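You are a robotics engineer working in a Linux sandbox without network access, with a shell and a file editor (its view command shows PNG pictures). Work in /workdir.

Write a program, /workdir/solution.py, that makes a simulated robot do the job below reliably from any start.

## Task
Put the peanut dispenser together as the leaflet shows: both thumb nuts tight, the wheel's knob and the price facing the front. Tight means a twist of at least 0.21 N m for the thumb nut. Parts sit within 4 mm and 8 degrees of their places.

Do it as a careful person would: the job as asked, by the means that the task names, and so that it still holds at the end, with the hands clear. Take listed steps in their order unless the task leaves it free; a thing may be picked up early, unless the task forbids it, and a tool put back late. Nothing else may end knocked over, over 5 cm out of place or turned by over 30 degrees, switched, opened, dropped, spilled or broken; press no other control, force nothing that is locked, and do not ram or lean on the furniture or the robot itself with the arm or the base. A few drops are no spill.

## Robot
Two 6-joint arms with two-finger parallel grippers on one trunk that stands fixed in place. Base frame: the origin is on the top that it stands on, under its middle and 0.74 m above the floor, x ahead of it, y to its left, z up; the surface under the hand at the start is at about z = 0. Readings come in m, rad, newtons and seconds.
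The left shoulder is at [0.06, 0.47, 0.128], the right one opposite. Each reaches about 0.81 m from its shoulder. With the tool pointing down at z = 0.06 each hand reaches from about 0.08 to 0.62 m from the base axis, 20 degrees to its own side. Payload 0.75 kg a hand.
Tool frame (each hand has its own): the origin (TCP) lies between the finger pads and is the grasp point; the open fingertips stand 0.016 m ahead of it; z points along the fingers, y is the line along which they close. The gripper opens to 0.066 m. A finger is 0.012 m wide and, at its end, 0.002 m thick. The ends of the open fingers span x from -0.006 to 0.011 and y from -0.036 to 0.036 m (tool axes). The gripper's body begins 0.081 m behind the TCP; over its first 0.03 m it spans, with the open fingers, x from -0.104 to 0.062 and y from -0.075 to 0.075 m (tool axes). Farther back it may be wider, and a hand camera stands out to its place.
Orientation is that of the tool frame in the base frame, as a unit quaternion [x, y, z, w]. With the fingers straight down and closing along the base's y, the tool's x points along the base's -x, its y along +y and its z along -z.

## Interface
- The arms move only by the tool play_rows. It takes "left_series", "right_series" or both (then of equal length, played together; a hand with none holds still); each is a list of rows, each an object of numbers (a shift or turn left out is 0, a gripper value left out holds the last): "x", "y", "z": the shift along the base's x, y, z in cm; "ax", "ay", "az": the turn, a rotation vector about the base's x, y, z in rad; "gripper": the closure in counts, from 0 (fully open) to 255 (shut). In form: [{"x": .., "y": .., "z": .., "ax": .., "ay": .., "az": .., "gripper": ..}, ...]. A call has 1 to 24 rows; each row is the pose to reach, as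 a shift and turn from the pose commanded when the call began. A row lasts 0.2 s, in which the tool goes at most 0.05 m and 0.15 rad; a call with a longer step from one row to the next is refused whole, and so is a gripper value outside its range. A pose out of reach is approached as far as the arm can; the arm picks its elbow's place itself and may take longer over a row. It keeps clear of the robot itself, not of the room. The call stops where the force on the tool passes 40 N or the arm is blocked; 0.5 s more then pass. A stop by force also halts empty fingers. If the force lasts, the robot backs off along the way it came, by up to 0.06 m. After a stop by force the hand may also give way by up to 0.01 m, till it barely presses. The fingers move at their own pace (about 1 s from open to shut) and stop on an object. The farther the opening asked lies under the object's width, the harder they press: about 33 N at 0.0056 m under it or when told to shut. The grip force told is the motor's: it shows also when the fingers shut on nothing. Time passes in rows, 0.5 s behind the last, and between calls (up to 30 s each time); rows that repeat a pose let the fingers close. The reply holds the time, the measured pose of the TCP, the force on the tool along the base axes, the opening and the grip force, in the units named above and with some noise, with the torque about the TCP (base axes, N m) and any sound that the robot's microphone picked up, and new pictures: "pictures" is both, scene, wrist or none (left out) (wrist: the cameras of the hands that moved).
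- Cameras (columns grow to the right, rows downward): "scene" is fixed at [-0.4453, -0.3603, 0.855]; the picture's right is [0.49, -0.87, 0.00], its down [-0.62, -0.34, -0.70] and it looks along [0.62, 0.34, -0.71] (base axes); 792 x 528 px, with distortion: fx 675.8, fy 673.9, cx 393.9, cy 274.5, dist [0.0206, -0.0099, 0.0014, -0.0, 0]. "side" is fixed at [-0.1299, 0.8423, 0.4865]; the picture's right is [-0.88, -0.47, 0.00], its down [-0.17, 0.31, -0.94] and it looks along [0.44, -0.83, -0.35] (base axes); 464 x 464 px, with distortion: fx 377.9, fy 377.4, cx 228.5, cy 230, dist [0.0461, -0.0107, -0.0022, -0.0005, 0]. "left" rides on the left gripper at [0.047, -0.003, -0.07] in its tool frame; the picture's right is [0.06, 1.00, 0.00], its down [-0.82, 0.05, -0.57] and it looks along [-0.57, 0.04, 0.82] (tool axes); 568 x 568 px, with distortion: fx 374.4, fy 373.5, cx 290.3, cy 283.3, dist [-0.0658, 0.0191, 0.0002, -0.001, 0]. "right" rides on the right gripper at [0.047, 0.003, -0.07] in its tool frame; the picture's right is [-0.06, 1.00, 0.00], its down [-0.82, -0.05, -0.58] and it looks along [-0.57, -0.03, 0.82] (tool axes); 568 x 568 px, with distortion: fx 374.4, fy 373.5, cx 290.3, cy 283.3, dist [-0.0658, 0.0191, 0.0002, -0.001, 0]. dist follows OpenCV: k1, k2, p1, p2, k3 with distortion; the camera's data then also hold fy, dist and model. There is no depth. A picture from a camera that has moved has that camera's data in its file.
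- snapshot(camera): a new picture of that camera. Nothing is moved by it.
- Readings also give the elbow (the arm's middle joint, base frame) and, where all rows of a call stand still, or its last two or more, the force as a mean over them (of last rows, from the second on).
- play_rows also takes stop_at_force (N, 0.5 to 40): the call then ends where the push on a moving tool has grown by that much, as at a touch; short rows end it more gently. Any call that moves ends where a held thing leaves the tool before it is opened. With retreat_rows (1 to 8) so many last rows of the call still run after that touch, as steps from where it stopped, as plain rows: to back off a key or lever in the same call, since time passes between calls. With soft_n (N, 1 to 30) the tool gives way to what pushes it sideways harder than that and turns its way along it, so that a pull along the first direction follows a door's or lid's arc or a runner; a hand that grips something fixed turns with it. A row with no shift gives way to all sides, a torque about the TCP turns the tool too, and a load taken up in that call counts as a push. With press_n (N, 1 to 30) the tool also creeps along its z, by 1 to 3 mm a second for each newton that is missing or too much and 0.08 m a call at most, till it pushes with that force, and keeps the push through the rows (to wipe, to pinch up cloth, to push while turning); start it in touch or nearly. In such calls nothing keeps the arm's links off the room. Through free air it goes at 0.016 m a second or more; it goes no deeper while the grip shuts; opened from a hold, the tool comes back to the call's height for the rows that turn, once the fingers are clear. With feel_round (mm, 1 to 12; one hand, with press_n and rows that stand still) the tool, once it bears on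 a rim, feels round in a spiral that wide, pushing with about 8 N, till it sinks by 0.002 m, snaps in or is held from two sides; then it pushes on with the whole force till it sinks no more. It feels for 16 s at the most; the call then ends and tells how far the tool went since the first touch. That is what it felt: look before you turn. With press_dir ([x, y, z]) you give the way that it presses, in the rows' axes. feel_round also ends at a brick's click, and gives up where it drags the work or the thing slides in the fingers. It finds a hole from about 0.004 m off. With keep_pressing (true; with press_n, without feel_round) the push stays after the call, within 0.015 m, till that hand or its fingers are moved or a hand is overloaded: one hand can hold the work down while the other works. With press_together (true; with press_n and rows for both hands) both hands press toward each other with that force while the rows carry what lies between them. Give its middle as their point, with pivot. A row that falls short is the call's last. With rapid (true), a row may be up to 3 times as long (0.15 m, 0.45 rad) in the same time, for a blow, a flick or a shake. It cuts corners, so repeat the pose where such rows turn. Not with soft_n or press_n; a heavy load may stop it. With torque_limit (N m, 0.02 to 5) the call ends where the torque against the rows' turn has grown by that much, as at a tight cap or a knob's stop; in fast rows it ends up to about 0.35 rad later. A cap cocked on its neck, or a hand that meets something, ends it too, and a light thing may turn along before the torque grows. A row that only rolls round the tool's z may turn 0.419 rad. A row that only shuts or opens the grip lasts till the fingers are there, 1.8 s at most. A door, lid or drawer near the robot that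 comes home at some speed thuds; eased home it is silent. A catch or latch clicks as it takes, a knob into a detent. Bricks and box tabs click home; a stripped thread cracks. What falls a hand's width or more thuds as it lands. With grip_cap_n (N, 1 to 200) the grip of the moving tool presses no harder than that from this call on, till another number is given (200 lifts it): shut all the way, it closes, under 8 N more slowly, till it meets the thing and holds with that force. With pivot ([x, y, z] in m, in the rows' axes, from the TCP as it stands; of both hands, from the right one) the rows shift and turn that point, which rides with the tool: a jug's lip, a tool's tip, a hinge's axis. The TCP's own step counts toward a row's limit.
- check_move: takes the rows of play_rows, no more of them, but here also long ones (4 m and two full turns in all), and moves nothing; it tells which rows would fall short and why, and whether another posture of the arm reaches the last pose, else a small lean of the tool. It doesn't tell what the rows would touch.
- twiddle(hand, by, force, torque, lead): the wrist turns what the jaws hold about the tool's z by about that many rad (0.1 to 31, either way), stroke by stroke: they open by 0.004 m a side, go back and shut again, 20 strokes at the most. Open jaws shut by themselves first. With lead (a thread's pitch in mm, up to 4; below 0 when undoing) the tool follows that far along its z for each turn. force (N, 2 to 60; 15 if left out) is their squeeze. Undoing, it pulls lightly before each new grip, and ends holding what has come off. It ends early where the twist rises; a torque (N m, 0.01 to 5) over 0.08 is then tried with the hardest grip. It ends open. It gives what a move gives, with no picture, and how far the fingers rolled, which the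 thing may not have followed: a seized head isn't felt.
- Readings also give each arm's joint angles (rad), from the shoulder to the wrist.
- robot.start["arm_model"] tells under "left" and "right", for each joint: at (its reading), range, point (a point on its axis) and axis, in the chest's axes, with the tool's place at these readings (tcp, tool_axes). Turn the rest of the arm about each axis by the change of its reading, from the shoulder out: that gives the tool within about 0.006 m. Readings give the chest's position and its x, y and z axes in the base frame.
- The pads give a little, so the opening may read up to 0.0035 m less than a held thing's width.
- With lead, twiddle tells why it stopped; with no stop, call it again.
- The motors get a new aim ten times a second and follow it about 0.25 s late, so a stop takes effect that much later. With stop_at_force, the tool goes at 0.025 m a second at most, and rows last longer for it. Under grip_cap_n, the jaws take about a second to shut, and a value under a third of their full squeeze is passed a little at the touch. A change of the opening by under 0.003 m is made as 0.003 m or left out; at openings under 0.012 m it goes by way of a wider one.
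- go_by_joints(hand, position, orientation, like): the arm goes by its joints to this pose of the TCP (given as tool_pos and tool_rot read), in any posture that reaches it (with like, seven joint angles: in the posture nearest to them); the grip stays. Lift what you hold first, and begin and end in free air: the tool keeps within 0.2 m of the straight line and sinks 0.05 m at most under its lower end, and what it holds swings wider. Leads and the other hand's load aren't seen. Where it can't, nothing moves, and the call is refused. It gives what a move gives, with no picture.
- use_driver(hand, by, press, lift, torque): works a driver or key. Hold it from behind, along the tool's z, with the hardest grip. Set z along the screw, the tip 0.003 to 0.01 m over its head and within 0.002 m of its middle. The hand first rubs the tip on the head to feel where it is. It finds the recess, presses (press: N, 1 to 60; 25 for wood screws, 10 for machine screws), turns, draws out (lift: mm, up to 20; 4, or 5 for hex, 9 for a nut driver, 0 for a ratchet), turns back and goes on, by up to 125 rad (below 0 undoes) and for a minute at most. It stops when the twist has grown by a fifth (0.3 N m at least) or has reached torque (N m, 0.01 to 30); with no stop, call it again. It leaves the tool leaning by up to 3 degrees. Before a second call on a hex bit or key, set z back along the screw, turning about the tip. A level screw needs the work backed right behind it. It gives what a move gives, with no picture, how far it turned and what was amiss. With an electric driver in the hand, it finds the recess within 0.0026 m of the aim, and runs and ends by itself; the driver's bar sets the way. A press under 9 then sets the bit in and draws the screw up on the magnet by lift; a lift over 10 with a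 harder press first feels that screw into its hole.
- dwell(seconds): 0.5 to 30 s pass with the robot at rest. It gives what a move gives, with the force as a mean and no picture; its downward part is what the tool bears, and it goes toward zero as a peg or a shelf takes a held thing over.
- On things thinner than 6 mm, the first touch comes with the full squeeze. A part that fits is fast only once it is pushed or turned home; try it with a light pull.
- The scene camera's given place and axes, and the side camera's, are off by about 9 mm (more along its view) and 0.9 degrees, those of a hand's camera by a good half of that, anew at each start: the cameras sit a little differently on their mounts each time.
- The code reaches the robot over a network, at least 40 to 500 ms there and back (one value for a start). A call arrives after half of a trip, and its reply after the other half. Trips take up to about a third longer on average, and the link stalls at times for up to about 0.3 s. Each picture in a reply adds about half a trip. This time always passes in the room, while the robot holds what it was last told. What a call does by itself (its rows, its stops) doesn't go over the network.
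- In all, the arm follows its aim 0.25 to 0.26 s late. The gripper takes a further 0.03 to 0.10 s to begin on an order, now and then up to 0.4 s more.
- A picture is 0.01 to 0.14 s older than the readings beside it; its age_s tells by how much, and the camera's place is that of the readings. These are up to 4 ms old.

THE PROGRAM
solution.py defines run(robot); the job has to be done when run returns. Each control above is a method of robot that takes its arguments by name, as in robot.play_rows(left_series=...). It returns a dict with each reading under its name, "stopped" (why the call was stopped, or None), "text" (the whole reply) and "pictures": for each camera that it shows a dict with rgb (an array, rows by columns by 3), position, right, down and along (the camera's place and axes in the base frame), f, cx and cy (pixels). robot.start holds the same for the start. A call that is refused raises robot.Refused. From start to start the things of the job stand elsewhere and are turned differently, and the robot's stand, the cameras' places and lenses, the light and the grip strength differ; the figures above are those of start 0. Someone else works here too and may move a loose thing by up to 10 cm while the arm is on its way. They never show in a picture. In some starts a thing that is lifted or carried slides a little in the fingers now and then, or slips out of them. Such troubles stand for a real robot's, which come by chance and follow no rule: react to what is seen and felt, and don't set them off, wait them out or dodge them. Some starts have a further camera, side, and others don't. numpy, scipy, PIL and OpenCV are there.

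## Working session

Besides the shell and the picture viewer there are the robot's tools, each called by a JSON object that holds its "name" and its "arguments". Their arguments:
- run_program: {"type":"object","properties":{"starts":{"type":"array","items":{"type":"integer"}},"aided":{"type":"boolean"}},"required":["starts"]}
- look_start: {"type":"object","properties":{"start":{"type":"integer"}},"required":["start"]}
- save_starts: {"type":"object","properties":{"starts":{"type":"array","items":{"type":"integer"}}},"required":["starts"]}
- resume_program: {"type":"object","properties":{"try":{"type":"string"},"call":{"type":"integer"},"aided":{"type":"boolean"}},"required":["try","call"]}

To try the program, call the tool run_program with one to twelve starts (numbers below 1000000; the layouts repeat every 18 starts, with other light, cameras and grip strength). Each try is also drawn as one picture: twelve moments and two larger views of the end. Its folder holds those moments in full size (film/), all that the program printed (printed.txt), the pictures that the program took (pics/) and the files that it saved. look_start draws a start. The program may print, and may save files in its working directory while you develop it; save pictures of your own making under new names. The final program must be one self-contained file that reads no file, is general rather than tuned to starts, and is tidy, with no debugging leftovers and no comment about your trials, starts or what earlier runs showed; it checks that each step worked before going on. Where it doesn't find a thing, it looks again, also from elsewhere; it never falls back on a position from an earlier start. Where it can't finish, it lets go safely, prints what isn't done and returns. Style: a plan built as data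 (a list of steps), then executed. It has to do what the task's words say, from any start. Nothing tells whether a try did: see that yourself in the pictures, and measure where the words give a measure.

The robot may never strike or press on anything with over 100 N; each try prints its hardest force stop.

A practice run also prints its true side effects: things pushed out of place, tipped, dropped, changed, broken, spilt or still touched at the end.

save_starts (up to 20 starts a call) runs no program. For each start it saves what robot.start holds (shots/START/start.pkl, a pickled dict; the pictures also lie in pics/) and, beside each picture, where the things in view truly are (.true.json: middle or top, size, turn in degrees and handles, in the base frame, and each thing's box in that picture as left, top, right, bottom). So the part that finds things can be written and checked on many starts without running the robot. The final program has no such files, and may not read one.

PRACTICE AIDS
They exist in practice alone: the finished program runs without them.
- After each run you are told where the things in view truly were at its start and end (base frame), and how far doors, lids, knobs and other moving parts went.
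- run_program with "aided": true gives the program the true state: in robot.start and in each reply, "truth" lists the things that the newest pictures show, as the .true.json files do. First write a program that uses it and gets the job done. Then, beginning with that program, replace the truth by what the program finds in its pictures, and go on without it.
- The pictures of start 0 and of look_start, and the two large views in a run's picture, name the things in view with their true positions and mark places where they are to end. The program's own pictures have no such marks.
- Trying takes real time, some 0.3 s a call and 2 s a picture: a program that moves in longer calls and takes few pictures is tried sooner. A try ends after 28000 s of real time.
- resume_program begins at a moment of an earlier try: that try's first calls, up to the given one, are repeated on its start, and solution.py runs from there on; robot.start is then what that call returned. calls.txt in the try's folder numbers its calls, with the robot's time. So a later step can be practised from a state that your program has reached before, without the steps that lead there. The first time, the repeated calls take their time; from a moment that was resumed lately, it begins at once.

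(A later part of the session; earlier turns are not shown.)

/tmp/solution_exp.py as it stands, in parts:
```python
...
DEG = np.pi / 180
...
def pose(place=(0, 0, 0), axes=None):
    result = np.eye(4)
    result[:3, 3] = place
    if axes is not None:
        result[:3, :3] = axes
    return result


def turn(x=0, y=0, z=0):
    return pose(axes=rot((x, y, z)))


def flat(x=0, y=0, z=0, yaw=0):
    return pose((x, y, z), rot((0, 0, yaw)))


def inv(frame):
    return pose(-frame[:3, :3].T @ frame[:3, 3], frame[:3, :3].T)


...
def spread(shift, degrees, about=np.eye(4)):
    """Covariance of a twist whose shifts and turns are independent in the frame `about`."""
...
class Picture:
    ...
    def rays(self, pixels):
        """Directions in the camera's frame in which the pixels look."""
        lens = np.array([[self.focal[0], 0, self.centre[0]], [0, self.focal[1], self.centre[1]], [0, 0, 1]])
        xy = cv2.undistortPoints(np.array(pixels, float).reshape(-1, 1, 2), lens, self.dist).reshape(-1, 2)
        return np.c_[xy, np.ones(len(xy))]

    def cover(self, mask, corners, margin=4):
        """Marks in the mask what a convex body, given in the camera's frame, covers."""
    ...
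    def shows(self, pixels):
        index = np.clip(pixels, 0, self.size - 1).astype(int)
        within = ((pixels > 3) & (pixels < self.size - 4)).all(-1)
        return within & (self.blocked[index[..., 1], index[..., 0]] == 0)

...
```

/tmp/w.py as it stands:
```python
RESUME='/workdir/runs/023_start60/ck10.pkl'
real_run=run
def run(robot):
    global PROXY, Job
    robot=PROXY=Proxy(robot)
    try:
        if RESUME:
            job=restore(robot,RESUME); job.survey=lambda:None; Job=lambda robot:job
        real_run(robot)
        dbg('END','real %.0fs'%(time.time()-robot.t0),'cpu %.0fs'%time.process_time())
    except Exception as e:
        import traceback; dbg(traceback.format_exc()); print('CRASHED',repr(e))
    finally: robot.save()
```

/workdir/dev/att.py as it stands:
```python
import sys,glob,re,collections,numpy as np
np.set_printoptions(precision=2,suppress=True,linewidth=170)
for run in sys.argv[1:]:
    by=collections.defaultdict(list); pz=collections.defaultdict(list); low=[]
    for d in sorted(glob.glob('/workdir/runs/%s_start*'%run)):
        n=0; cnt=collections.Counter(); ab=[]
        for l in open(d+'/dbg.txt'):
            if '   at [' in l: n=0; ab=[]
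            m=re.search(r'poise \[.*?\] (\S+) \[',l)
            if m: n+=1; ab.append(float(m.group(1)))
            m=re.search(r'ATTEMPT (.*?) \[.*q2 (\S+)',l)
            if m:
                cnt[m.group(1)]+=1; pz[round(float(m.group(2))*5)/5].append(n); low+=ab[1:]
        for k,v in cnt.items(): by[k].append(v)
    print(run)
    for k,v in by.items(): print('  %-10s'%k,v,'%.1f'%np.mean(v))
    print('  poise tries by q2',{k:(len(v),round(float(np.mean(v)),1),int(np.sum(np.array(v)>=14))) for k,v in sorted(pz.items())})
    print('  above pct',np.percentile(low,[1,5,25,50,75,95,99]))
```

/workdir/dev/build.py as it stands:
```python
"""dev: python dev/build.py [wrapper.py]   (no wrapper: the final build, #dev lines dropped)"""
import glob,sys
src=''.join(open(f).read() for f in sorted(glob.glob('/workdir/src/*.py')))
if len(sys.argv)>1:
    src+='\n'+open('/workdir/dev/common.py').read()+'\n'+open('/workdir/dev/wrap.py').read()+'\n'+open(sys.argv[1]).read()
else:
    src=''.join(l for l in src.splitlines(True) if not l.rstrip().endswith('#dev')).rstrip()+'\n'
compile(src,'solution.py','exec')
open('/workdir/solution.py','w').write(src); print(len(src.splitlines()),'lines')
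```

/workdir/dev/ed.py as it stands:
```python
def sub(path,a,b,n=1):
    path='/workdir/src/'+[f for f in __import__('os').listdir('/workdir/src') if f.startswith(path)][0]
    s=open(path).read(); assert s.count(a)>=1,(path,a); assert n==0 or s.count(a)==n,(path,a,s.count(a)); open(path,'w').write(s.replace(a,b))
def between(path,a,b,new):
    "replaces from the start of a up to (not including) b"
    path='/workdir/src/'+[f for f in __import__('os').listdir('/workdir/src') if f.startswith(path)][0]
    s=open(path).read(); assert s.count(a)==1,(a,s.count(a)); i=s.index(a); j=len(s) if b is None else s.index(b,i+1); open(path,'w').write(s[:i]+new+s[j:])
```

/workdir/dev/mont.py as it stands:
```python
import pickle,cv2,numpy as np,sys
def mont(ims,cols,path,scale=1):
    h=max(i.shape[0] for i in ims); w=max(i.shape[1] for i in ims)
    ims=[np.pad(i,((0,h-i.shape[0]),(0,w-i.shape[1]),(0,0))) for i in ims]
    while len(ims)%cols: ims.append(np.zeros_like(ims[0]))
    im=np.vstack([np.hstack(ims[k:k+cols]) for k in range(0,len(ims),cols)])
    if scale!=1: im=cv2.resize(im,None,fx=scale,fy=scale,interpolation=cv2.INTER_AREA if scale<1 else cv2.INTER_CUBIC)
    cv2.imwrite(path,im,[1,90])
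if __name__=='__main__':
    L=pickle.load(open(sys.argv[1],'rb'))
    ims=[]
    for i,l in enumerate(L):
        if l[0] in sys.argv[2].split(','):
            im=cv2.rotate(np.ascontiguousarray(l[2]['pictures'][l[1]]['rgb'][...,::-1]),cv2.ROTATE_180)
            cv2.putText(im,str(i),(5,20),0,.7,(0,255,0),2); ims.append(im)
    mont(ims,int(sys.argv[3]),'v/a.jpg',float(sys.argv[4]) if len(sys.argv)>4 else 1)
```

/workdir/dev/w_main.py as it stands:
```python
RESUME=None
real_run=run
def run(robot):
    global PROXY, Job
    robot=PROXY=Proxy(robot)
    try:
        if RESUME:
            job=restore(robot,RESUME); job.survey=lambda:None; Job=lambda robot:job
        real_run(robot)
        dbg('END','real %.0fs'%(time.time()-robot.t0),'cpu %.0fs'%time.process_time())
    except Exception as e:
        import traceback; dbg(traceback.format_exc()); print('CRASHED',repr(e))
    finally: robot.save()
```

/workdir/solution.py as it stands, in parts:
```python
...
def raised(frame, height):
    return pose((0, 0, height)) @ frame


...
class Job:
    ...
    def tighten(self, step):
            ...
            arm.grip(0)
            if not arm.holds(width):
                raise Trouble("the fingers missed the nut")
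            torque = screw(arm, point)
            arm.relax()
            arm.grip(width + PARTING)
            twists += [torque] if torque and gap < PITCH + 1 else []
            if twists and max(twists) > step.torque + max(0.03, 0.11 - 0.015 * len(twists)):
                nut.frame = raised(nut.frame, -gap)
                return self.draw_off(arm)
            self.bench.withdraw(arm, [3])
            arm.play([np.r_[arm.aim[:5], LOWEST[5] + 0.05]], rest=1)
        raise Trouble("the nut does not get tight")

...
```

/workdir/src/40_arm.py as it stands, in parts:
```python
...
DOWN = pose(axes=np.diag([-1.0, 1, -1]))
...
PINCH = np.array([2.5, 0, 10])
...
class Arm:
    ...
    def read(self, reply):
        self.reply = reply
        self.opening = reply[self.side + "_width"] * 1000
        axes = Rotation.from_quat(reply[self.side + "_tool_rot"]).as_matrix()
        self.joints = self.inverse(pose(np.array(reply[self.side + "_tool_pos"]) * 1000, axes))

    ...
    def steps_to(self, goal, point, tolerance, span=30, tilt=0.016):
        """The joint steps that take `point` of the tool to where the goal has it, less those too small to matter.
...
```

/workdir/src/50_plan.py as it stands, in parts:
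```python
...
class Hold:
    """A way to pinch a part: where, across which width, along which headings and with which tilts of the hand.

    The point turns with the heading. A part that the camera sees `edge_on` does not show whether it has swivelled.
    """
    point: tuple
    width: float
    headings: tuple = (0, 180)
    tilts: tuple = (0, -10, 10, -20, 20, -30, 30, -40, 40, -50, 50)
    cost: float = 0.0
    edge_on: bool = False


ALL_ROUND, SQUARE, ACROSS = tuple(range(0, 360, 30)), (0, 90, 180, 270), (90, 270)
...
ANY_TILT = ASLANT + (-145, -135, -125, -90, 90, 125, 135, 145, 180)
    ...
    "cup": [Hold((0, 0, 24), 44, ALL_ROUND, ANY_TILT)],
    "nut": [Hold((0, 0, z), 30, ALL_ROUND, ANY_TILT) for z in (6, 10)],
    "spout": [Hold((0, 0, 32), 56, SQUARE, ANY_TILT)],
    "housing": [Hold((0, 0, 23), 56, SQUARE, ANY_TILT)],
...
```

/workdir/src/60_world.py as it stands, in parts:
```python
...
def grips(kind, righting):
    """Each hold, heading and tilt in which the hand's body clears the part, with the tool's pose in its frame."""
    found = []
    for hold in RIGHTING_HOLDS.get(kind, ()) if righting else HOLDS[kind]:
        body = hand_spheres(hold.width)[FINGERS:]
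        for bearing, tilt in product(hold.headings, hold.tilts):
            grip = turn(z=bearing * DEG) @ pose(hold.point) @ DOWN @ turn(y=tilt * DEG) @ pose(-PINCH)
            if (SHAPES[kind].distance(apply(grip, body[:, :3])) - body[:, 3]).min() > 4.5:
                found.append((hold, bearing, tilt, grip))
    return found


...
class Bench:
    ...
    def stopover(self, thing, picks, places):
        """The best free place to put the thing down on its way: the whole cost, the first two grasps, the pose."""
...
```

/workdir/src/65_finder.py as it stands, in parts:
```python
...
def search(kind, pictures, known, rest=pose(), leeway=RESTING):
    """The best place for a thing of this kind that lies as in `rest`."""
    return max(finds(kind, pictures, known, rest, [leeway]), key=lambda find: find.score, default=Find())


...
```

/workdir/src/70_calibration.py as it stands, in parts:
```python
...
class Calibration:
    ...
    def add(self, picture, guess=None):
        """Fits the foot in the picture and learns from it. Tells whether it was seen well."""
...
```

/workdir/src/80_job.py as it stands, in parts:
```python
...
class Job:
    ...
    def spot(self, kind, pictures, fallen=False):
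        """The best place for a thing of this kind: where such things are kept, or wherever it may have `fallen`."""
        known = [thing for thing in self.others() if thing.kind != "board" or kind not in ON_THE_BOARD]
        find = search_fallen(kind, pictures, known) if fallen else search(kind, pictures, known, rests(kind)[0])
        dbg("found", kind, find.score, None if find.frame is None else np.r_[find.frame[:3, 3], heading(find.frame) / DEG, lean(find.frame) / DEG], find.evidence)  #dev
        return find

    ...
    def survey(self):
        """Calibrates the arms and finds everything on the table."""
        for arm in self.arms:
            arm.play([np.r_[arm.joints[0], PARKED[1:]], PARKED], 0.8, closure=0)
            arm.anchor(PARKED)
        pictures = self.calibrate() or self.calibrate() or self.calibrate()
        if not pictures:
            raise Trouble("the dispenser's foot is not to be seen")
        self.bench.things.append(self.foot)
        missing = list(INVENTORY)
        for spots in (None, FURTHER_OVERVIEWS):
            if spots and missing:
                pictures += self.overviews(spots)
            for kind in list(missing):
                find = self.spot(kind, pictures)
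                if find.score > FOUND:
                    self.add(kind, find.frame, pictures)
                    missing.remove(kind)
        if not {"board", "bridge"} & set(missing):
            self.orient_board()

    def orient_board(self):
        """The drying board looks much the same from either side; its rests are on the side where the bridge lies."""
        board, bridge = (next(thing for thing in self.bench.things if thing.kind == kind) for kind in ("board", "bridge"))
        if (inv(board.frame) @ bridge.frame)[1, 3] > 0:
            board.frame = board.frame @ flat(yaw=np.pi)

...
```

```bash
cd /workdir && cat > /tmp/e.py <<'EOF'
exec(open('dev/ed.py').read())
sub('50','''    """A way to pinch a part: where, across which width, along which headings and with which tilts of the hand.
''','''    """A way to pinch a part: where, across which width, along which headings and with which tilts and roll of the hand.
''')
sub('50','''    cost: float = 0.0
    edge_on: bool = False''','''    roll: float = 0.0
    cost: float = 0.0
    edge_on: bool = False''')
sub('50','''    "nut": [Hold((0, 0, z), 30, ALL_ROUND, ANY_TILT) for z in (6, 10)],''','''    "nut": [Hold((0, 0, z), 30, ALL_ROUND, ANY_TILT) for z in (6, 10)]
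    + [Hold((0, 0, 7.5), 15, ALL_ROUND, (-90, 90), roll=90, cost=1)],''')
sub('60','''@ DOWN @ turn(y=tilt * DEG) @ pose(-PINCH)
            if''','''@ DOWN @ turn(y=tilt * DEG) @ turn(z=hold.roll * DEG) @ pose(-PINCH)
            if''')
EOF
python /tmp/e.py; python dev/build.py dev/w_main.py; cat dev/lib.py | head -12; time python dev/t_plan.py runs/031_start99/ck9.pkl | cut -c1-600
```

```text
2182 lines
"""dev: load src/*.py as one module namespace"""
import glob,os,sys,pickle,time
os.environ['OMP_NUM_THREADS']='1'; os.environ['OPENBLAS_NUM_THREADS']='1'
for f in sorted(glob.glob('/workdir/src/*.py')):
    exec(compile(open(f).read(),f,'exec'))
np.set_printoptions(precision=2,suppress=True,linewidth=170)
exec(open('/workdir/dev/common.py').read())
sys.path.insert(0,'/workdir/dev')
from mont import mont
def dbg(*a): print(*[('%.2f'%x if isinstance(x,float) else x) for x in a])
def mmdeg(T): return untwist(T)/[1,1,1,DEG,DEG,DEG]
runs/031_start99/ck9.pkl right nut [array([-0.4,  0.2, -0.2,  2.8,  0.3, -1.5]), array([ 1.3,  0.8, -1. , -2.1, -1.8, -0.1])]
 picks [('left', 7.5, -90, 0, 2.64), ('left', 7.5, 90, 0, 2.62), ('right', 7.5, -90, 0, 2.87), ('right', 7.5, 90, 0, 2.84)]
 places [('left', 6, -45, 0, 1.36), ('left', 6, -35, 0, 1.98), ('left', 6, 35, 0, 1.9), ('left', 6, 45, 0, 1.9), ('left', 6, 55, 0, 3.74), ('left', 6, -55, 0, 3.87), ('left', 10, -55, 0, 1.89), ('left', 10, -45, 0, 1.09), ('left', 10, -35, 0, 1.73), ('left', 10, 35, 0, 1.7), ('left', 10, 45, 0, 1.44), ('left', 10, 55, 0, 1.74), ('right', 6, 35, 0, 0.74), ('right', 6, 45, 0, 0.86), ('right', 6, 55, 0, 1.01), ('right', 6, -55, 0, 1.12), ('right', 6, -45, 0, 0.87), ('right', 6, -35, 0, 0.75), ('right', 10, 35, 0, 0.49), ('right', 10, 45, 0, 0.61), ('right', 10, 55, 0, 0.71), ('right', 10, -55, 0,
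  move 9.183698848434188 ('left', 90) [104.7  -5.3]
real	0m13.004s
user	0m12.890s
sys	0m0.105s
```

```bash
cd /workdir && sed "s#^RESUME=None#RESUME='/workdir/runs/031_start99/ck4.pkl'#" dev/w_main.py > /tmp/w.py && python dev/build.py /tmp/w.py
```

```text
2182 lines
```

{"name": "resume_program", "arguments": {"try": "031_start99", "call": 303}}

```text
start 99: the program ran to its end; ended at 1769 s after 741 calls; force stops 0; side effects: none; picture: runs/032_start99/film.png
truly, at the start (base frame, m): catch dish middle [0.125, 0.131, 0.009], turned 166.0 degrees; measuring cup middle [0.235, 0.13, 0.02], turned 118.0 degrees; dispenser bridge middle [0.411, 0.249, 0.022], turned -88.0 degrees; price plate middle [0.481, 0.251, 0.03], turned -88.0 degrees; dispenser spout middle [0.205, -0.26, 0.021], turned -170.0 degrees; wheel housing middle [0.476, -0.019, 0.025], turned -18.0 degrees; paddle wheel middle [0.334, -0.205, 0.017], turned -100.0 degrees; clear hopper middle [0.457, -0.307, 0.054], turned -110.0 degrees; hopper lid middle [0.21, -0.38, 0.017], turned -152.0 degrees; thumb nut middle [0.318, 0.142, 0.008], turned -159.0 degrees; thumb nut middle [0.19, 0.011, 0.008], turned 17.0 degrees; dispenser foot middle [0.33, -0.03, 0.054], turned -90.0 degrees; drying board middle [0.433, 0.25, 0.009], turned -88.0 degrees; dispenser leaflet middle [0.663, 0.257, 0.133], turned -87.0 degrees; peanut case middle [0.605, -0.36, 0.065], turned -95.0 degrees
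truly, at the end (base frame, m): catch dish middle [0.339, -0.03, 0.023], turned 90.0 degrees; measuring cup middle [0.341, -0.029, 0.038], turned 152.0 degrees; dispenser bridge middle [0.339, -0.03, 0.092], turned -90.0 degrees; price plate middle [0.276, 0.032, 0.038], turned -90.0 degrees; dispenser spout middle [0.34, -0.029, 0.091], turned 90.0 degrees; wheel housing middle [0.34, -0.029, 0.129], turned -90.0 degrees; paddle wheel middle [0.333, -0.028, 0.138], turned -90.0 degrees; clear hopper middle [0.34, -0.029, 0.2], turned -91.0 degrees; hopper lid middle [0.34, -0.029, 0.263], turned 89.0 degrees; thumb nut middle [0.34, 0.04, 0.103], turned -136.0 degrees; thumb nut middle [0.34, -0.1, 0.103], turned -122.0 degrees; drying board middle [0.434, 0.25, 0.009], turned -88.0 degrees; peanut case middle [0.605, -0.36, 0.065], turned -95.0 degrees
The dispenser is put together.
```

```bash
cd /workdir && python dev/build.py && rm -rf backup/src_032 && cp -r src backup/src_032 && grep -E "twists|TROUBLE|FETCH|found|gripped" runs/032_start99/dbg.txt | cut -c1-200; python dev/att.py 032
```

```text
2034 lines
[0 0s] FETCH left nut nut left tilt 20 [0.87] None
[14 509s] gripped 27.90 32.80 [ 0.16  0.   -0.28  0.    0.01  0.  ]
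[147 770s]    twists [0.   0.35 0.44]
[162 800s] found nut 0.74 [ 77.65  -9.66  14.8  124.32  90.  ] 57.38
[171 828s] found nut 0.78 [ 77.56  -9.63  14.8  125.37  90.  ] 178.12
[171 828s] FETCH right nut nut left tilt 90 [9.26] [104.7  -5.3]
[187 873s] gripped 14.70 33.50 [ 0.27  0.   -0.23 -0.    0.   -0.  ]
[207 901s] FETCH right nut nut left tilt 45 [6.79] [140. -30.]
[220 923s] gripped 26.80 32.60 [ 0.34  0.   -0.3  -0.    0.01  0.  ]
[240 956s] FETCH right nut nut right tilt 0 [0.6] None
[257 985s] gripped 27.10 33.00 [ 0.25  0.   -0.89  0.   -0.   -0.  ]
[395 1258s]    twists [0.   0.06 0.29 0.38]
[401 1266s] FETCH spout spout right tilt 20 [0.94] None
[412 1281s] gripped 55.20 33.20 [-0.09  0.   -1.68 -0.    0.   -0.  ]
[444 1322s] FETCH housing housing right tilt -30 [1.7, 2.42] None
[463 1352s] gripped 55.00 33.00 [ 0.14  0.    0.47 -0.    0.   -0.  ]
[493 1392s] FETCH wheel wheel right tilt 30 [0.97] None
[509 1419s] gripped 27.50 33.10 [ 0.34  0.    0.2  -0.   -0.    0.  ]
[560 1481s] FETCH hopper hopper right tilt 40 [1.11, 1.58] None
[580 1515s] gripped 55.00 33.10 [ 0.78 -0.    0.07  0.   -0.   -0.  ]
[602 1546s] FETCH lid lid right tilt 50 [1.25, 1.78] None
[625 1595s] gripped 22.20 33.10 [-0.29 -0.    0.18  0.    0.   -0.  ]
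[653 1642s] FETCH plate plate left tilt 30 [1.59, 3.59] None
[668 1672s] gripped 4.80 32.90 [-0.74  0.   -0.46 -0.    0.01  0.  ]
032
  left nut   [1] 1.0
  right nut  [1] 1.0
  spout      [2] 2.0
  housing    [1] 1.0
  wheel      [2] 2.0
  hopper     [1] 1.0
  lid        [1] 1.0
  plate      [4] 4.0
  poise tries by q2 {1.2: (1, 6.0, 0), 1.4: (7, 5.0, 0), 1.6: (1, 1.0, 0), 1.8: (4, 7.0, 1)}
  above pct [-3.05 -2.76 -1.1  -0.08  1.09  2.2   2.55]
```

```bash
cd /workdir && cat > dev/tidy.py <<'EOF'
import ast,re,collections
src=open('/workdir/solution.py').read(); tree=ast.parse(src)
uses=collections.Counter()
for n in ast.walk(tree):
    if isinstance(n,ast.Name) and isinstance(n.ctx,ast.Load): uses[n.id]+=1
    if isinstance(n,ast.Attribute) and isinstance(n.ctx,ast.Load): uses[n.attr]+=1
defs=set()
for n in ast.walk(tree):
    if isinstance(n,(ast.FunctionDef,ast.ClassDef)): defs.add(n.name)
    if isinstance(n,ast.Name) and isinstance(n.ctx,ast.Store): defs.add(n.id)
    if isinstance(n,ast.Attribute) and isinstance(n.ctx,ast.Store): defs.add(n.attr)
    if isinstance(n,ast.alias): defs.add((n.asname or n.name).split('.')[0])
print('unused',sorted(d for d in defs if not uses[d] and not d.startswith('_')))
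import builtins
for f in ast.walk(tree):
    if isinstance(f,ast.FunctionDef):
        loads={n.id for n in ast.walk(f) if isinstance(n,ast.Name) and isinstance(n.ctx,ast.Load)}
        names={a.arg for a in f.args.args}|{n.id for n in ast.walk(f) if isinstance(n,ast.Name) and isinstance(n.ctx,ast.Store)}
        un=[x for x in names-loads if x not in('self','_')]
        if un: print('unused in',f.name,un)
args={a.arg for f in ast.walk(tree) if isinstance(f,(ast.FunctionDef,ast.Lambda)) for a in f.args.args+f.args.kwonlyargs+[x for x in (f.args.vararg,f.args.kwarg) if x]}|{h.name for h in ast.walk(tree) if isinstance(h,ast.ExceptHandler)}
print('undefined',sorted({n.id for n in ast.walk(tree) if isinstance(n,ast.Name)}-defs-args-set(dir(builtins))))
L=src.splitlines()
print('lines',len(L),'over 120:',[(i+1,len(l)) for i,l in enumerate(L) if len(l)>120])
print([l for l in L if re.search(r'\bdbg|#dev|\bopen\(|pickle|truth|\bnote\(|checkpoint|TODO|trial|\bstart \d',l)])
print([l for l in L if '#' in l])
EOF
python dev/tidy.py; cat src/10_geometry.py src/65_finder.py src/70_calibration.py; sed -n 1,60p src/30_vision.py
```

```text
unused ['rays', 'run']
unused in edges ['eye']
undefined []
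lines 2034 over 120: [(447, 123), (702, 125), (765, 122), (924, 128), (935, 122), (1148, 121), (1579, 122), (1613, 121), (1946, 121), (1969, 122)]
[]
['# ---------------------------------------------------------------- poses', '# ---------------------------------------------------------------- solid models', '# ---------------------------------------------------------------- pictures and edge fitting', '# ---------------------------------------------------------------- the arms', '    # Kinematics', '    # Moves', '# ---------------------------------------------------------------- the plan', '# ---------------------------------------------------------------- the bench and the ways across it', '# ---------------------------------------------------------------- finding things', "# How each kind shows from above: as patches of colour, each a box in the thing's own frame.", '# ---------------------------------------------------------------- calibration', '# ---------------------------------------------------------------- the job', '    # Getting to know the bench', '    # Keeping track', '    # Taking and leaving', '    # Putting in', '    # Screwing', '    # Checking', '    # The steps']
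"""Assembles the peanut dispenser with two soft arms and their hand cameras.

Every part is known as a small solid model whose edges are fitted to the pictures. Looks at the
dispenser's foot calibrate the arms; looks at the part in the fingers guide each insertion.
Lengths are in mm and angles in rad. A pose is a 4 x 4 matrix, and a twist is a small shift
followed by a rotation vector, both in the pose's own axes.
"""
from collections import Counter
from dataclasses import dataclass
from functools import cached_property, lru_cache
from itertools import chain, islice, product

import cv2
import numpy as np
from scipy.spatial import ConvexHull
from scipy.spatial.transform import Rotation

DEG = np.pi / 180
UP = np.array([0, 0, 1.0])
RANDOM = np.random.default_rng(0)
norm = np.linalg.norm


class Trouble(Exception):
    """Something did not work out; the text says what."""


class Stop(Trouble):
    """A move was cut short."""


class Astray(Trouble):
    """The dispenser does not show where it was last seen."""


# ---------------------------------------------------------------- poses

def rot(vector):
    return cv2.Rodrigues(np.asarray(vector, float))[0]


def rotvec(matrix):
    return Rotation.from_matrix(matrix[:3, :3]).as_rotvec()


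def pose(place=(0, 0, 0), axes=None):
    result = np.eye(4)
    result[:3, 3] = place
    if axes is not None:
        result[:3, :3] = axes
    return result


def turn(x=0, y=0, z=0):
    return pose(axes=rot((x, y, z)))


def flat(x=0, y=0, z=0, yaw=0):
    return pose((x, y, z), rot((0, 0, yaw)))


def inv(frame):
    return pose(-frame[:3, :3].T @ frame[:3, 3], frame[:3, :3].T)


def apply(frame, points):
    return np.asarray(points) @ frame[:3, :3].T + frame[:3, 3]


def twist(vector):
    return pose(vector[:3], rot(vector[3:]))


def untwist(frame):
    return np.r_[frame[:3, 3], rotvec(frame)]


def rigid(frame):
    """The pose without the rounding errors that pile up in long products."""
    return twist(untwist(frame))


def raised(frame, height):
    return pose((0, 0, height)) @ frame


def heading(frame):
    return np.arctan2(frame[1, 0], frame[0, 0])


def lean(frame):
    return np.arccos(np.clip(frame[2, 2], -1, 1))


def level(frame):
    """The pose without its height and its lean."""
    return flat(*frame[:2, 3], 0, heading(frame))


def spread(shift, degrees, about=np.eye(4)):
    """Covariance of a twist whose shifts and turns are independent in the frame `about`."""
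    sigma = np.r_[np.broadcast_to(shift, 3), np.broadcast_to(degrees, 3) * DEG]
    carry = np.zeros((6, 6))
    carry[:3, :3] = carry[3:, 3:] = about[:3, :3]
    carry[:3, 3:] = np.cross(about[:3, 3], about[:3, :3].T).T
    return carry @ np.diag(sigma ** 2) @ carry.T


# ---------------------------------------------------------------- finding things

# How each kind shows from above: as patches of colour, each a box in the thing's own frame.
PATCHES = {
    "foot": [("green", box((-100, 100), (-70, 70), (0, 14)))],
    "board": [("brown", box((-100, 100), (-62, 62), (0, 6)))],
    "bridge": [("black", box((-85, 85), (-17, 17), (0, 8)))],
    "plate": [("yellow", box((-30, 30), (-4, 4), (0, 36)))],
    "case": [("brown", box((-100, 100), (-24, 24), (0, 131)))],
    "leaflet": [("not wood", box((-210, 210), (-92, 92), (0, 10))), ("dark", box((75, 175), (-85, -57), (0, 45)))],
    "lid": [("red or dark", box((-61, 61), (-29, 29), (7, 11)))],
    "housing": [("red or dark", box((-28, 28), (-28, 28), (0, 48)))],
    "dish": [("pale", box((-50, 50), (-29, 29), (0, 18)))],
    "spout": [("pale", box((-28, 28), (-28, 28), (10, 42)))],
    "hopper": [("not wood", box((-60, 60), (-28, 28), (40, 90)))],
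    "wheel": [("not wood", box((-17, 17), (-48, 24), (10, 24))), ("black", box((-13, 13), (-50, -37), (10, 24)))],
    "cup": [("not wood", box((-20, 20), (-20, 20), (0, 40)))],
    "nut": [("yellow", box((-13, 13), (-13, 13), (0, 15)))],
}
LOOKALIKE_TURN = {"foot": 180, "board": 180, "housing": 90}
RESTING, ASKEW, UNCALIBRATED = ((4, 4, 1.5), (0.5, 0.5, 5)), ((6, 6, 6), (6, 6, 10)), ((8, 8, 15), (3, 3, 4))
ALL = []  #dev
CELL = 4
GRID = np.stack(np.meshgrid(np.arange(-100, 800, CELL), np.arange(-700, 700, CELL), [0.0]), -1)[:, :, 0]


def colours(picture):
    """Masks of the colours that things have, judged against the wood of the table."""
    red, light, blue = np.log(cv2.GaussianBlur(picture.rgb, (0, 0), 1) + np.float32(4)).transpose(2, 0, 1)
    red, blue = red - light, blue - light
    wood = (abs(red - blue - 0.5) < 0.27) & (light > 4.5) & (picture.blocked == 0)
    red, blue, light = (value - np.median(value[wood]) if wood.any() else value for value in (red, blue, light))
    yellow = blue + 0.9 * red < -0.22
    wood = (blue - red < 0.12) & (light > -0.6) & ~yellow
    return {"wood": wood, "not wood": ~wood, "yellow": yellow, "dark": light < -0.7,
            "green": (red < -0.27) & (light < -0.3),
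            "brown": (light < -0.5) & (red > -0.2) | (red - blue > 0.3),
            "black": (light < -0.7) & (abs(red + 0.1) < 0.17),
            "red or dark": (red > 0.55) | (light < -0.8) & (red > -0.2),
            "pale": (blue - red > 0.12) & (red > -0.27) & (light > -1)}


def chart(colour, height, pictures, known):
    """A map from above of where the pictures show the colour at this height: 1 if all do, 0 if none does."""
    hits, seen = 0.027, 0.05
    for picture in pictures:
        to_camera, covered = inv(picture.frame), picture.blocked.copy()
        for thing in known:
            for solid in thing.shape.solids:
                picture.cover(covered, apply(to_camera @ thing.frame, solid))
        local = apply(to_camera, GRID + (0, 0, height))
        pixels = picture.project(local).astype(np.float32)
        weight = cv2.remap(1 - covered, pixels, None, cv2.INTER_NEAREST) * (400 / norm(local, axis=2)) ** 2
        picture.masks = picture.masks or colours(picture)
        hits = hits + weight * cv2.remap(picture.masks[colour].view(np.uint8), pixels, None, cv2.INTER_NEAREST)
        seen = seen + weight
    return ((hits / seen) ** 2).astype(np.float32)


def pattern(corners):
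    """A filter that answers to a patch with these corners and a clear rim round it."""
    half = int(abs(corners[:, :2]).max() / CELL) + 5
    patch = np.zeros((2 * half + 1, 2 * half + 1), np.uint8)
    cv2.fillConvexPoly(patch, cv2.convexHull(((corners[:, :2] / CELL + half) * 16).astype(np.int32)), 1, shift=4)
    rim = cv2.dilate(patch, np.ones((7, 7), np.uint8)) - patch
    return (patch / patch.sum() - rim / rim.sum()).astype(np.float32)


def candidates(kind, rest, pictures, known, count=4):
    """Places on the table where the kind's patches match best, when it lies in the pose `rest`."""
    period = 2 * np.pi / SYMMETRY.get(kind, 1) if lean(rest) < 0.1 else 2 * np.pi
    angles = np.arange(0, period, min(0.2, 18 / norm(SHAPES[kind].high - SHAPES[kind].low)))
    scores = 0
    patches = [(colour, apply(rest, corners)) for colour, corners in PATCHES[kind]]
    if tipped(rest):
        patches = [(patches[0][0], apply(rest, SHAPES[kind].cloud) * (0.95, 0.95, 0.7))]
    for colour, corners in patches:
        seen = chart(colour, corners[:, 2].max() - 1, pictures, known)
        scores += np.array([cv2.filter2D(seen, -1, pattern(apply(flat(yaw=angle), corners))) for angle in angles])
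    scores /= len(patches)
    wood = cv2.erode((chart("wood", 0, pictures, []) > 0.6).view(np.uint8), np.ones((5, 5), np.uint8))
    table = cv2.fillConvexPoly(np.zeros_like(wood), cv2.convexHull(cv2.findNonZero(wood)), 1) if wood.any() else 0
    best = scores.max(0) * np.where(table, 1, 0.7)
    for _ in range(count):
        row, column = np.unravel_index(best.argmax(), best.shape)
        yield float(best[row, column]), flat(*GRID[row, column], angles[scores[:, row, column].argmax()])
        best[norm(GRID - GRID[row, column], axis=2) < 35] = -1


def sight(picture, shape, frame, doubt, known=()):
    """Fits a shape near a pose in the base frame; the result is in the base frame too."""
    camera = picture.frame
    screens = [(thing.shape, inv(camera) @ thing.frame) for thing in known if norm((thing.frame - frame)[:2, 3]) < 350]
    found = fit(picture, shape, inv(camera) @ frame, doubt, screens)
    found.frame = rigid(camera @ found.frame)
    return found


def sight_widely(picture, shape, frame, doubts, known=(), enough=0.88):
    """Fits within the first doubt; a fit within a later, wider one counts only if it is clearly better.

    A wide fit is made twice, since the ends of a long thing only show once its sides are found.
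    """
    best = sight(picture, shape, frame, doubts[0], known)
    for doubt in doubts[1:]:
        guess = frame
        for _ in range(2):
            if best.score < enough:
                seen = sight(picture, shape, sight(picture, shape, guess, doubt, known).frame, doubts[0], known)
                guess, best = seen.frame, seen if seen.score > best.score + 0.07 else best
    return best


def best_views(pictures, shape, frame):
    """The pictures that show most of the shape at this pose, best first."""
    def worth(picture):
        local = apply(inv(picture.frame) @ frame, shape.cloud)
        return picture.shows(picture.project(local)).mean() ** 2 * 400 / norm(local.mean(0))
    return sorted((picture for picture in pictures if worth(picture) > 0.15), key=worth, reverse=True)


@dataclass
class Find:
    """A place for a thing. The `score` tells how well it fits there, the `evidence` how many edges that explains."""
    frame: np.ndarray = None
    score: float = 0.0
    evidence: float = 0.0


def finds(kind, pictures, known, rest, leeways):
    """Likely places for a thing of this kind that lies as in `rest`, give or take the leeways."""
    shape, top = SHAPES[kind], 0
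    doubts = [spread(*leeway, inv(rest)) for leeway in leeways]
    for match, guess in candidates(kind, rest, pictures, known):
        views = best_views(pictures, shape, guess @ rest)[:3]
        if not views or match < max(0.15, top - 0.35):
            continue
        starts = [guess @ flat(yaw=angle * DEG) for angle in {0, LOOKALIKE_TURN.get(kind, 0)}]
        if tipped(rest):
            tries = [sight(views[0], shape, guess @ flat(yaw=angle * DEG) @ rest, doubts[-1], known)
                     for angle in range(0, 360, 30)]
            starts = [level(seen.frame @ inv(rest)) for seen in sorted(tries, key=lambda seen: -seen.score)[:3]]
        for start in starts:
            fits = [sight_widely(view, shape, start @ rest, doubts, known, enough=0.7) for view in views]
            frame = min(fits, key=lambda f: sum(norm((f.frame - g.frame)[:3, 3]) for g in fits) - f.score).frame
            settled = level(frame @ inv(rest)) @ rest
            if ASKEW not in leeways or apply(frame - settled, shape.cloud)[:, 2].max() < 6:
                frame = settled
            discord = np.mean([norm(apply(f.frame - frame, shape.middle)) for f in fits])
            score = (match + 2 * np.mean([f.score for f in fits])) / 3 - np.clip(0.03 * (discord - 2), 0, 0.08)
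            dbg("   candidate", kind, lean(rest) / DEG, match, guess[:2, 3], [round(f.score, 2) for f in fits], discord, score)  #dev
            top = max(top, score)
            ALL.append(dict(frame=frame, score=score, match=match, rest=rest, discord=discord, fits=[(f.frame, f.score, f.count) for f in fits]))  #dev
            yield Find(frame, score, sum((f.score - 0.3) * f.count for f in fits))


def search(kind, pictures, known, rest=pose(), leeway=RESTING):
    """The best place for a thing of this kind that lies as in `rest`."""
    return max(finds(kind, pictures, known, rest, [leeway]), key=lambda find: find.score, default=Find())


def search_fallen(kind, pictures, known):
    """The best place for a thing that may lie any way up, or lean on something."""
    found = [find for rest in rests(kind) for find in finds(kind, pictures, known, rest, [RESTING, ASKEW])]
    return max(found, key=lambda find: find.evidence, default=Find())


# ---------------------------------------------------------------- calibration

class Calibration:
    """Learns the errors of both arms, and the place of the foot, from all the looks at the foot."""

    def __init__(self, arms, foot):
        self.arms, self.foot, self.views = arms, foot, []
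        self.sigma = np.r_[CALIBRATION_SIGMA, CALIBRATION_SIGMA, 60, 60, 0.3]
        self.first = np.r_[arms[0].errors, arms[1].errors, foot.frame[:2, 3], heading(foot.frame)]
        self.state = np.zeros(len(self.sigma))
        self.doubt = np.eye(len(self.sigma))

    def unpack(self, state):
        values = self.first + state * self.sigma
        return dict(zip(self.arms, values[:-3].reshape(2, -1))), flat(values[-3], values[-2], 0, values[-1])

    def expect(self, picture, state):
        """The foot's pose in the picture's camera frame."""
        errors, foot = self.unpack(state)
        return inv(picture.arm.tool(picture.joints, errors[picture.arm]) @ picture.arm.mount) @ foot

    def slopes(self, picture):
        back = inv(self.expect(picture, self.state))
        units = np.eye(len(self.state)) * 0.01
        return np.array([untwist(back @ self.expect(picture, self.state + unit)) for unit in units]).T / 0.01

    def add(self, picture, guess=None):
        """Fits the foot in the picture and learns from it. Tells whether it was seen well."""
        slopes = self.slopes(picture)
        if guess is None:
            guess, doubt = self.expect(picture, self.state), slopes @ self.doubt @ slopes.T * 2 + spread(1, 0.3)
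        else:
            doubt = spread(4, 1.5)
        found = fit(picture, self.foot.shape, guess, doubt)
        dbg("foot view", picture.arm.side, found.score, found.count, mmdeg(inv(guess) @ found.frame))  #dev
        if found.score < 0.5 or found.count < 300:
            return False
        self.views.append((picture, found.frame, np.linalg.inv(found.doubt + spread(0.3, 0.12)), slopes))
        for _ in range(4):
            certainty, drive = np.eye(len(self.state)), -self.state
            for view, seen, weight, slopes in self.views:
                miss = untwist(inv(self.expect(view, self.state)) @ seen)
                weight = weight / np.sqrt(1 + miss @ weight @ miss / 20)
                certainty, drive = certainty + slopes.T @ weight @ slopes, drive + slopes.T @ weight @ miss
            self.doubt = np.linalg.inv(certainty)
            self.state = self.state + self.doubt @ drive
        errors, self.foot.frame = self.unpack(self.state)
        for arm in self.arms:
            arm.errors = errors[arm]
        return True


# ---------------------------------------------------------------- pictures and edge fitting

class Picture:
    """A picture of a hand camera, with its lens and the joint angles that it was taken at."""

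    def __init__(self, data, arm):
        self.rgb, self.arm, self.joints = data["rgb"], arm, arm.joints
        self.call = data.get("call")  #dev
        self.focal, self.centre = np.array([data["f"], data["fy"]]), np.array([data["cx"], data["cy"]])
        self.dist = np.array(data["dist"], float)
        axes = Rotation.from_matrix(np.c_[data["right"], data["down"], data["along"]]).as_matrix()
        self.stated = pose(np.array(data["position"]) * 1000, axes)
        self.tone = np.sqrt(self.rgb.astype(np.float32) + 10) * 16
        self.size = np.array(self.rgb.shape[1::-1])
        self.blocked = np.zeros(self.rgb.shape[:2], np.uint8)
        self.masks = None

    @property
    def frame(self):
        """The camera's pose in the base frame, by the arm's present calibration."""
        return self.arm.tool(self.joints) @ self.arm.mount

    @cached_property
    def yellowness(self):
        red, green, blue = np.log(self.rgb + np.float32(8)).transpose(2, 0, 1)
        return np.clip((np.minimum(red, green + 0.2) - blue - 0.55) / 0.3, 0, 1)

    def project(self, points):
        """Pixels of points that are given in the camera's frame."""
        xy = points[..., :2] / np.maximum(points[..., 2:], 1)
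        r2, k = np.minimum((xy * xy).sum(-1, keepdims=True), 2.0), self.dist
        bent = xy * (1 + k[0] * r2 + k[1] * r2 * r2) + 2 * k[[2, 3]] * xy[..., :1] * xy[..., 1:]
        return (bent + k[[3, 2]] * (r2 + 2 * xy * xy)) * self.focal + self.centre

    def rays(self, pixels):
        """Directions in the camera's frame in which the pixels look."""
        lens = np.array([[self.focal[0], 0, self.centre[0]], [0, self.focal[1], self.centre[1]], [0, 0, 1]])
        xy = cv2.undistortPoints(np.array(pixels, float).reshape(-1, 1, 2), lens, self.dist).reshape(-1, 2)
        return np.c_[xy, np.ones(len(xy))]

    def cover(self, mask, corners, margin=4):
        """Marks in the mask what a convex body, given in the camera's frame, covers."""
        def in_view(points):
            return norm(points[:, :2], axis=1) < 1.4 * points[:, 2]

        if not in_view(corners).all():
            a, b = np.triu_indices(len(corners), 1)
            corners = np.concatenate([corners[a] + (corners[b] - corners[a]) * s for s in np.linspace(0, 1, 25)])
            corners = corners[in_view(corners)]
        if len(corners):
            hull = cv2.convexHull(self.project(corners).round().astype(np.int32))
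            cv2.fillConvexPoly(mask, hull, 1)
            cv2.polylines(mask, [hull], True, 1, 2 * margin + 1)

    def shows(self, pixels):
        index = np.clip(pixels, 0, self.size - 1).astype(int)
        within = ((pixels > 3) & (pixels < self.size - 4)).all(-1)
        return within & (self.blocked[index[..., 1], index[..., 0]] == 0)

    def steps(self, pixels, normals, reach, count, yellow):
```

```bash
cd /workdir && awk 'length>120{print FILENAME": "$0}' solution.py; grep -n "rays" dev/*.py | wc -l
```

```text
solution.py:     index = np.flatnonzero(picture.shows(pixels) & (placed[:, 2] > 15) & (lengths * placed[:, 2] > 0.3 * picture.focal[0]))
solution.py:             self.drag = np.clip(self.drag + np.array([ways > 0, ways < 0]) * behind * np.where(stuck, 1, 0.4), -0.008, 0.015)
solution.py:                 steps = self.steps_to(pose(way * max(0, left - stride)) @ goal, point, 0.4, 30, 0.025 if left > 12 else 1)
solution.py:             grip = turn(z=bearing * DEG) @ pose(hold.point) @ DOWN @ turn(y=tilt * DEG) @ turn(z=hold.roll * DEG) @ pose(-PINCH)
solution.py:     return on_board + [pose()] + [pose(-c.min(0) - np.ptp(c, axis=0) * (0.5, 0.5, 0)) @ t for t, c in zip(turns, corners)]
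solution.py:         """Ways to start the thing toward its seat: the cost, the thing, the first two grasps, and a stopover or None."""
solution.py:         board, bridge = (next(thing for thing in self.bench.things if thing.kind == kind) for kind in ("board", "bridge"))
solution.py:         doubts = [drift + spread((shift, shift, 0), (0, 0, degrees)) for shift, degrees in ((0.6, 0.2), (5, 2), (14, 6))]
solution.py:         """Notes where a newly placed part sits. Its top shows best, and what is neither nut nor wheel stands upright."""
solution.py:         return step.name in self.done and (step.torque or any((spot == spot.clip(low, high))[:2].all() for spot in spots))
0
```

```bash
cd /workdir && cat > /tmp/e.py <<'EOF'
exec(open('dev/ed.py').read())
between('30','    def rays(self, pixels):','    def cover(self','')
sub('30','''    index = np.flatnonzero(picture.shows(pixels) & (placed[:, 2] > 15) & (lengths * placed[:, 2] > 0.3 * picture.focal[0]))
''','''    crosswise = lengths * placed[:, 2] > 0.3 * picture.focal[0]
    index = np.flatnonzero(picture.shows(pixels) & (placed[:, 2] > 15) & crosswise)
''')
sub('40','''            self.drag = np.clip(self.drag + np.array([ways > 0, ways < 0]) * behind * np.where(stuck, 1, 0.4), -0.008, 0.015)
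''','''            change = np.array([ways > 0, ways < 0]) * behind * np.where(stuck, 1, 0.4)
            self.drag = np.clip(self.drag + change, -0.008, 0.015)
''')
sub('40','''                steps = self.steps_to(pose(way * max(0, left - stride)) @ goal, point, 0.4, 30, 0.025 if left > 12 else 1)
''','''                stage = pose(way * max(0, left - stride)) @ goal
                steps = self.steps_to(stage, point, 0.4, tilt=0.025 if left > 12 else 1)
''')
sub('60','''            grip = turn(z=bearing * DEG) @ pose(hold.point) @ DOWN @ turn(y=tilt * DEG) @ turn(z=hold.roll * DEG) @ pose(-PINCH)
''','''            attitude = DOWN @ turn(y=tilt * DEG) @ turn(z=hold.roll * DEG)
            grip = turn(z=bearing * DEG) @ pose(hold.point) @ attitude @ pose(-PINCH)
''')
sub('60','''    return on_board + [pose()] + [pose(-c.min(0) - np.ptp(c, axis=0) * (0.5, 0.5, 0)) @ t for t, c in zip(turns, corners)]
''','''    lying = [pose(-c.min(0) - np.ptp(c, axis=0) * (0.5, 0.5, 0)) @ t for t, c in zip(turns, corners)]
    return on_board + [pose()] + lying
''')
sub('60','''"""Ways to start the thing toward its seat: the cost, the thing, the first two grasps, and a stopover or None."""''','''"""Ways to start the thing toward its seat: the cost, the thing, the first two grasps, and any stopover."""''')
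sub('80','''        board, bridge = (next(thing for thing in self.bench.things if thing.kind == kind) for kind in ("board", "bridge"))
        if (inv(board.frame) @ bridge.frame)[1, 3] > 0:
            board.frame = board.frame @ flat(yaw=np.pi)
''','''        things = {thing.kind: thing for thing in self.bench.things}
        board, bridge = things.get("board"), things.get("bridge")
        if board and bridge and (inv(board.frame) @ bridge.frame)[1, 3] > 0:
            board.frame = board.frame @ flat(yaw=np.pi)
''')
sub('80','''        if not {"board", "bridge"} & set(missing):
            self.orient_board()
''','''        self.orient_board()
''')
sub('80','''        doubts = [drift + spread((shift, shift, 0), (0, 0, degrees)) for shift, degrees in ((0.6, 0.2), (5, 2), (14, 6))]
''','''        doubts = [drift + spread((shift, shift, 0), (0, 0, yaw)) for shift, yaw in ((0.6, 0.2), (5, 2), (14, 6))]
''')
sub('80','''"""Notes where a newly placed part sits. Its top shows best, and what is neither nut nor wheel stands upright."""''','''"""Notes where a newly placed part sits. Its top shows best, and all but the nuts and the wheel stand upright."""''')
sub('80','''        return step.name in self.done and (step.torque or any((spot == spot.clip(low, high))[:2].all() for spot in spots))
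''','''        covered = any((spot == spot.clip(low, high))[:2].all() for spot in spots)
        return step.name in self.done and (step.torque or covered)
''')
EOF
python /tmp/e.py; python dev/build.py; python dev/tidy.py | head -5; diff <(cat backup/src_032/*.py) <(cat src/*.py) | head -80
```

```text
2034 lines
unused ['run']
unused in edges ['eye']
undefined []
lines 2034 over 120: [(1945, 121)]
[]
370,375d369
<     def rays(self, pixels):
<         """Directions in the camera's frame in which the pixels look."""
<         lens = np.array([[self.focal[0], 0, self.centre[0]], [0, self.focal[1], self.centre[1]], [0, 0, 1]])
<         xy = cv2.undistortPoints(np.array(pixels, float).reshape(-1, 1, 2), lens, self.dist).reshape(-1, 2)
<         return np.c_[xy, np.ones(len(xy))]
< 
448c442,443
<     index = np.flatnonzero(picture.shows(pixels) & (placed[:, 2] > 15) & (lengths * placed[:, 2] > 0.3 * picture.focal[0]))
---
>     crosswise = lengths * placed[:, 2] > 0.3 * picture.focal[0]
>     index = np.flatnonzero(picture.shows(pixels) & (placed[:, 2] > 15) & crosswise)
707c702,703
<             self.drag = np.clip(self.drag + np.array([ways > 0, ways < 0]) * behind * np.where(stuck, 1, 0.4), -0.008, 0.015)
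---
>             change = np.array([ways > 0, ways < 0]) * behind * np.where(stuck, 1, 0.4)
>             self.drag = np.clip(self.drag + change, -0.008, 0.015)
772c768,769
<                 steps = self.steps_to(pose(way * max(0, left - stride)) @ goal, point, 0.4, 30, 0.025 if left > 12 else 1)
---
>                 stage = pose(way * max(0, left - stride)) @ goal
>                 steps = self.steps_to(stage, point, 0.4, tilt=0.025 if left > 12 else 1)
932c929,930
<             grip = turn(z=bearing * DEG) @ pose(hold.point) @ DOWN @ turn(y=tilt * DEG) @ turn(z=hold.roll * DEG) @ pose(-PINCH)
---
>             attitude = DOWN @ turn(y=tilt * DEG) @ turn(z=hold.roll * DEG)
>             grip = turn(z=bearing * DEG) @ pose(hold.point) @ attitude @ pose(-PINCH)
943c941,942
<     return on_board + [pose()] + [pose(-c.min(0) - np.ptp(c, axis=0) * (0.5, 0.5, 0)) @ t for t, c in zip(turns, corners)]
---
>     lying = [pose(-c.min(0) - np.ptp(c, axis=0) * (0.5, 0.5, 0)) @ t for t, c in zip(turns, corners)]
>     return on_board + [pose()] + lying
1157c1156
<         """Ways to start the thing toward its seat: the cost, the thing, the first two grasps, and a stopover or None."""
---
>         """Ways to start the thing toward its seat: the cost, the thing, the first two grasps, and any stopover."""
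1590,1591c1589
<         if not {"board", "bridge"} & set(missing):
<             self.orient_board()
---
>         self.orient_board()
1595,1596c1593,1595
<         board, bridge = (next(thing for thing in self.bench.things if thing.kind == kind) for kind in ("board", "bridge"))
<         if (inv(board.frame) @ bridge.frame)[1, 3] > 0:
---
>         things = {thing.kind: thing for thing in self.bench.things}
>         board, bridge = things.get("board"), things.get("bridge")
>         if board and bridge and (inv(board.frame) @ bridge.frame)[1, 3] > 0:
1630c1629
<         doubts = [drift + spread((shift, shift, 0), (0, 0, degrees)) for shift, degrees in ((0.6, 0.2), (5, 2), (14, 6))]
---
>         doubts = [drift + spread((shift, shift, 0), (0, 0, yaw)) for shift, yaw in ((0.6, 0.2), (5, 2), (14, 6))]
1976c1975
<         """Notes where a newly placed part sits. Its top shows best, and what is neither nut nor wheel stands upright."""
---
>         """Notes where a newly placed part sits. Its top shows best, and all but the nuts and the wheel stand upright."""
1999c1998,1999
<         return step.name in self.done and (step.torque or any((spot == spot.clip(low, high))[:2].all() for spot in spots))
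---
>         covered = any((spot == spot.clip(low, high))[:2].all() for spot in spots)
>         return step.name in self.done and (step.torque or covered)
```

```bash
cd /workdir && cat > /tmp/e.py <<'EOF'
exec(open('dev/ed.py').read())
sub('80','''"""Notes where a newly placed part sits. Its top shows best, and all but the nuts and the wheel stand upright."""''','''"""Notes where a newly placed part sits. Its top shows best, and all but nuts and wheel stand upright."""''')
sub('80','''                nut.frame = raised(nut.frame, -gap)
''','''                print(f"The {step.name} has taken a twist of {max(twists):.2f} N m.")
                nut.frame = raised(nut.frame, -gap)
''')
EOF
python /tmp/e.py; python dev/build.py; python dev/tidy.py | head -5; python -c "import solution"; rm -rf backup/src_033; cp -r src backup/src_033; cp solution.py backup/final_033.py
```

```text
2035 lines
unused ['run']
unused in edges ['eye']
undefined []
lines 2035 over 120: []
[]
```

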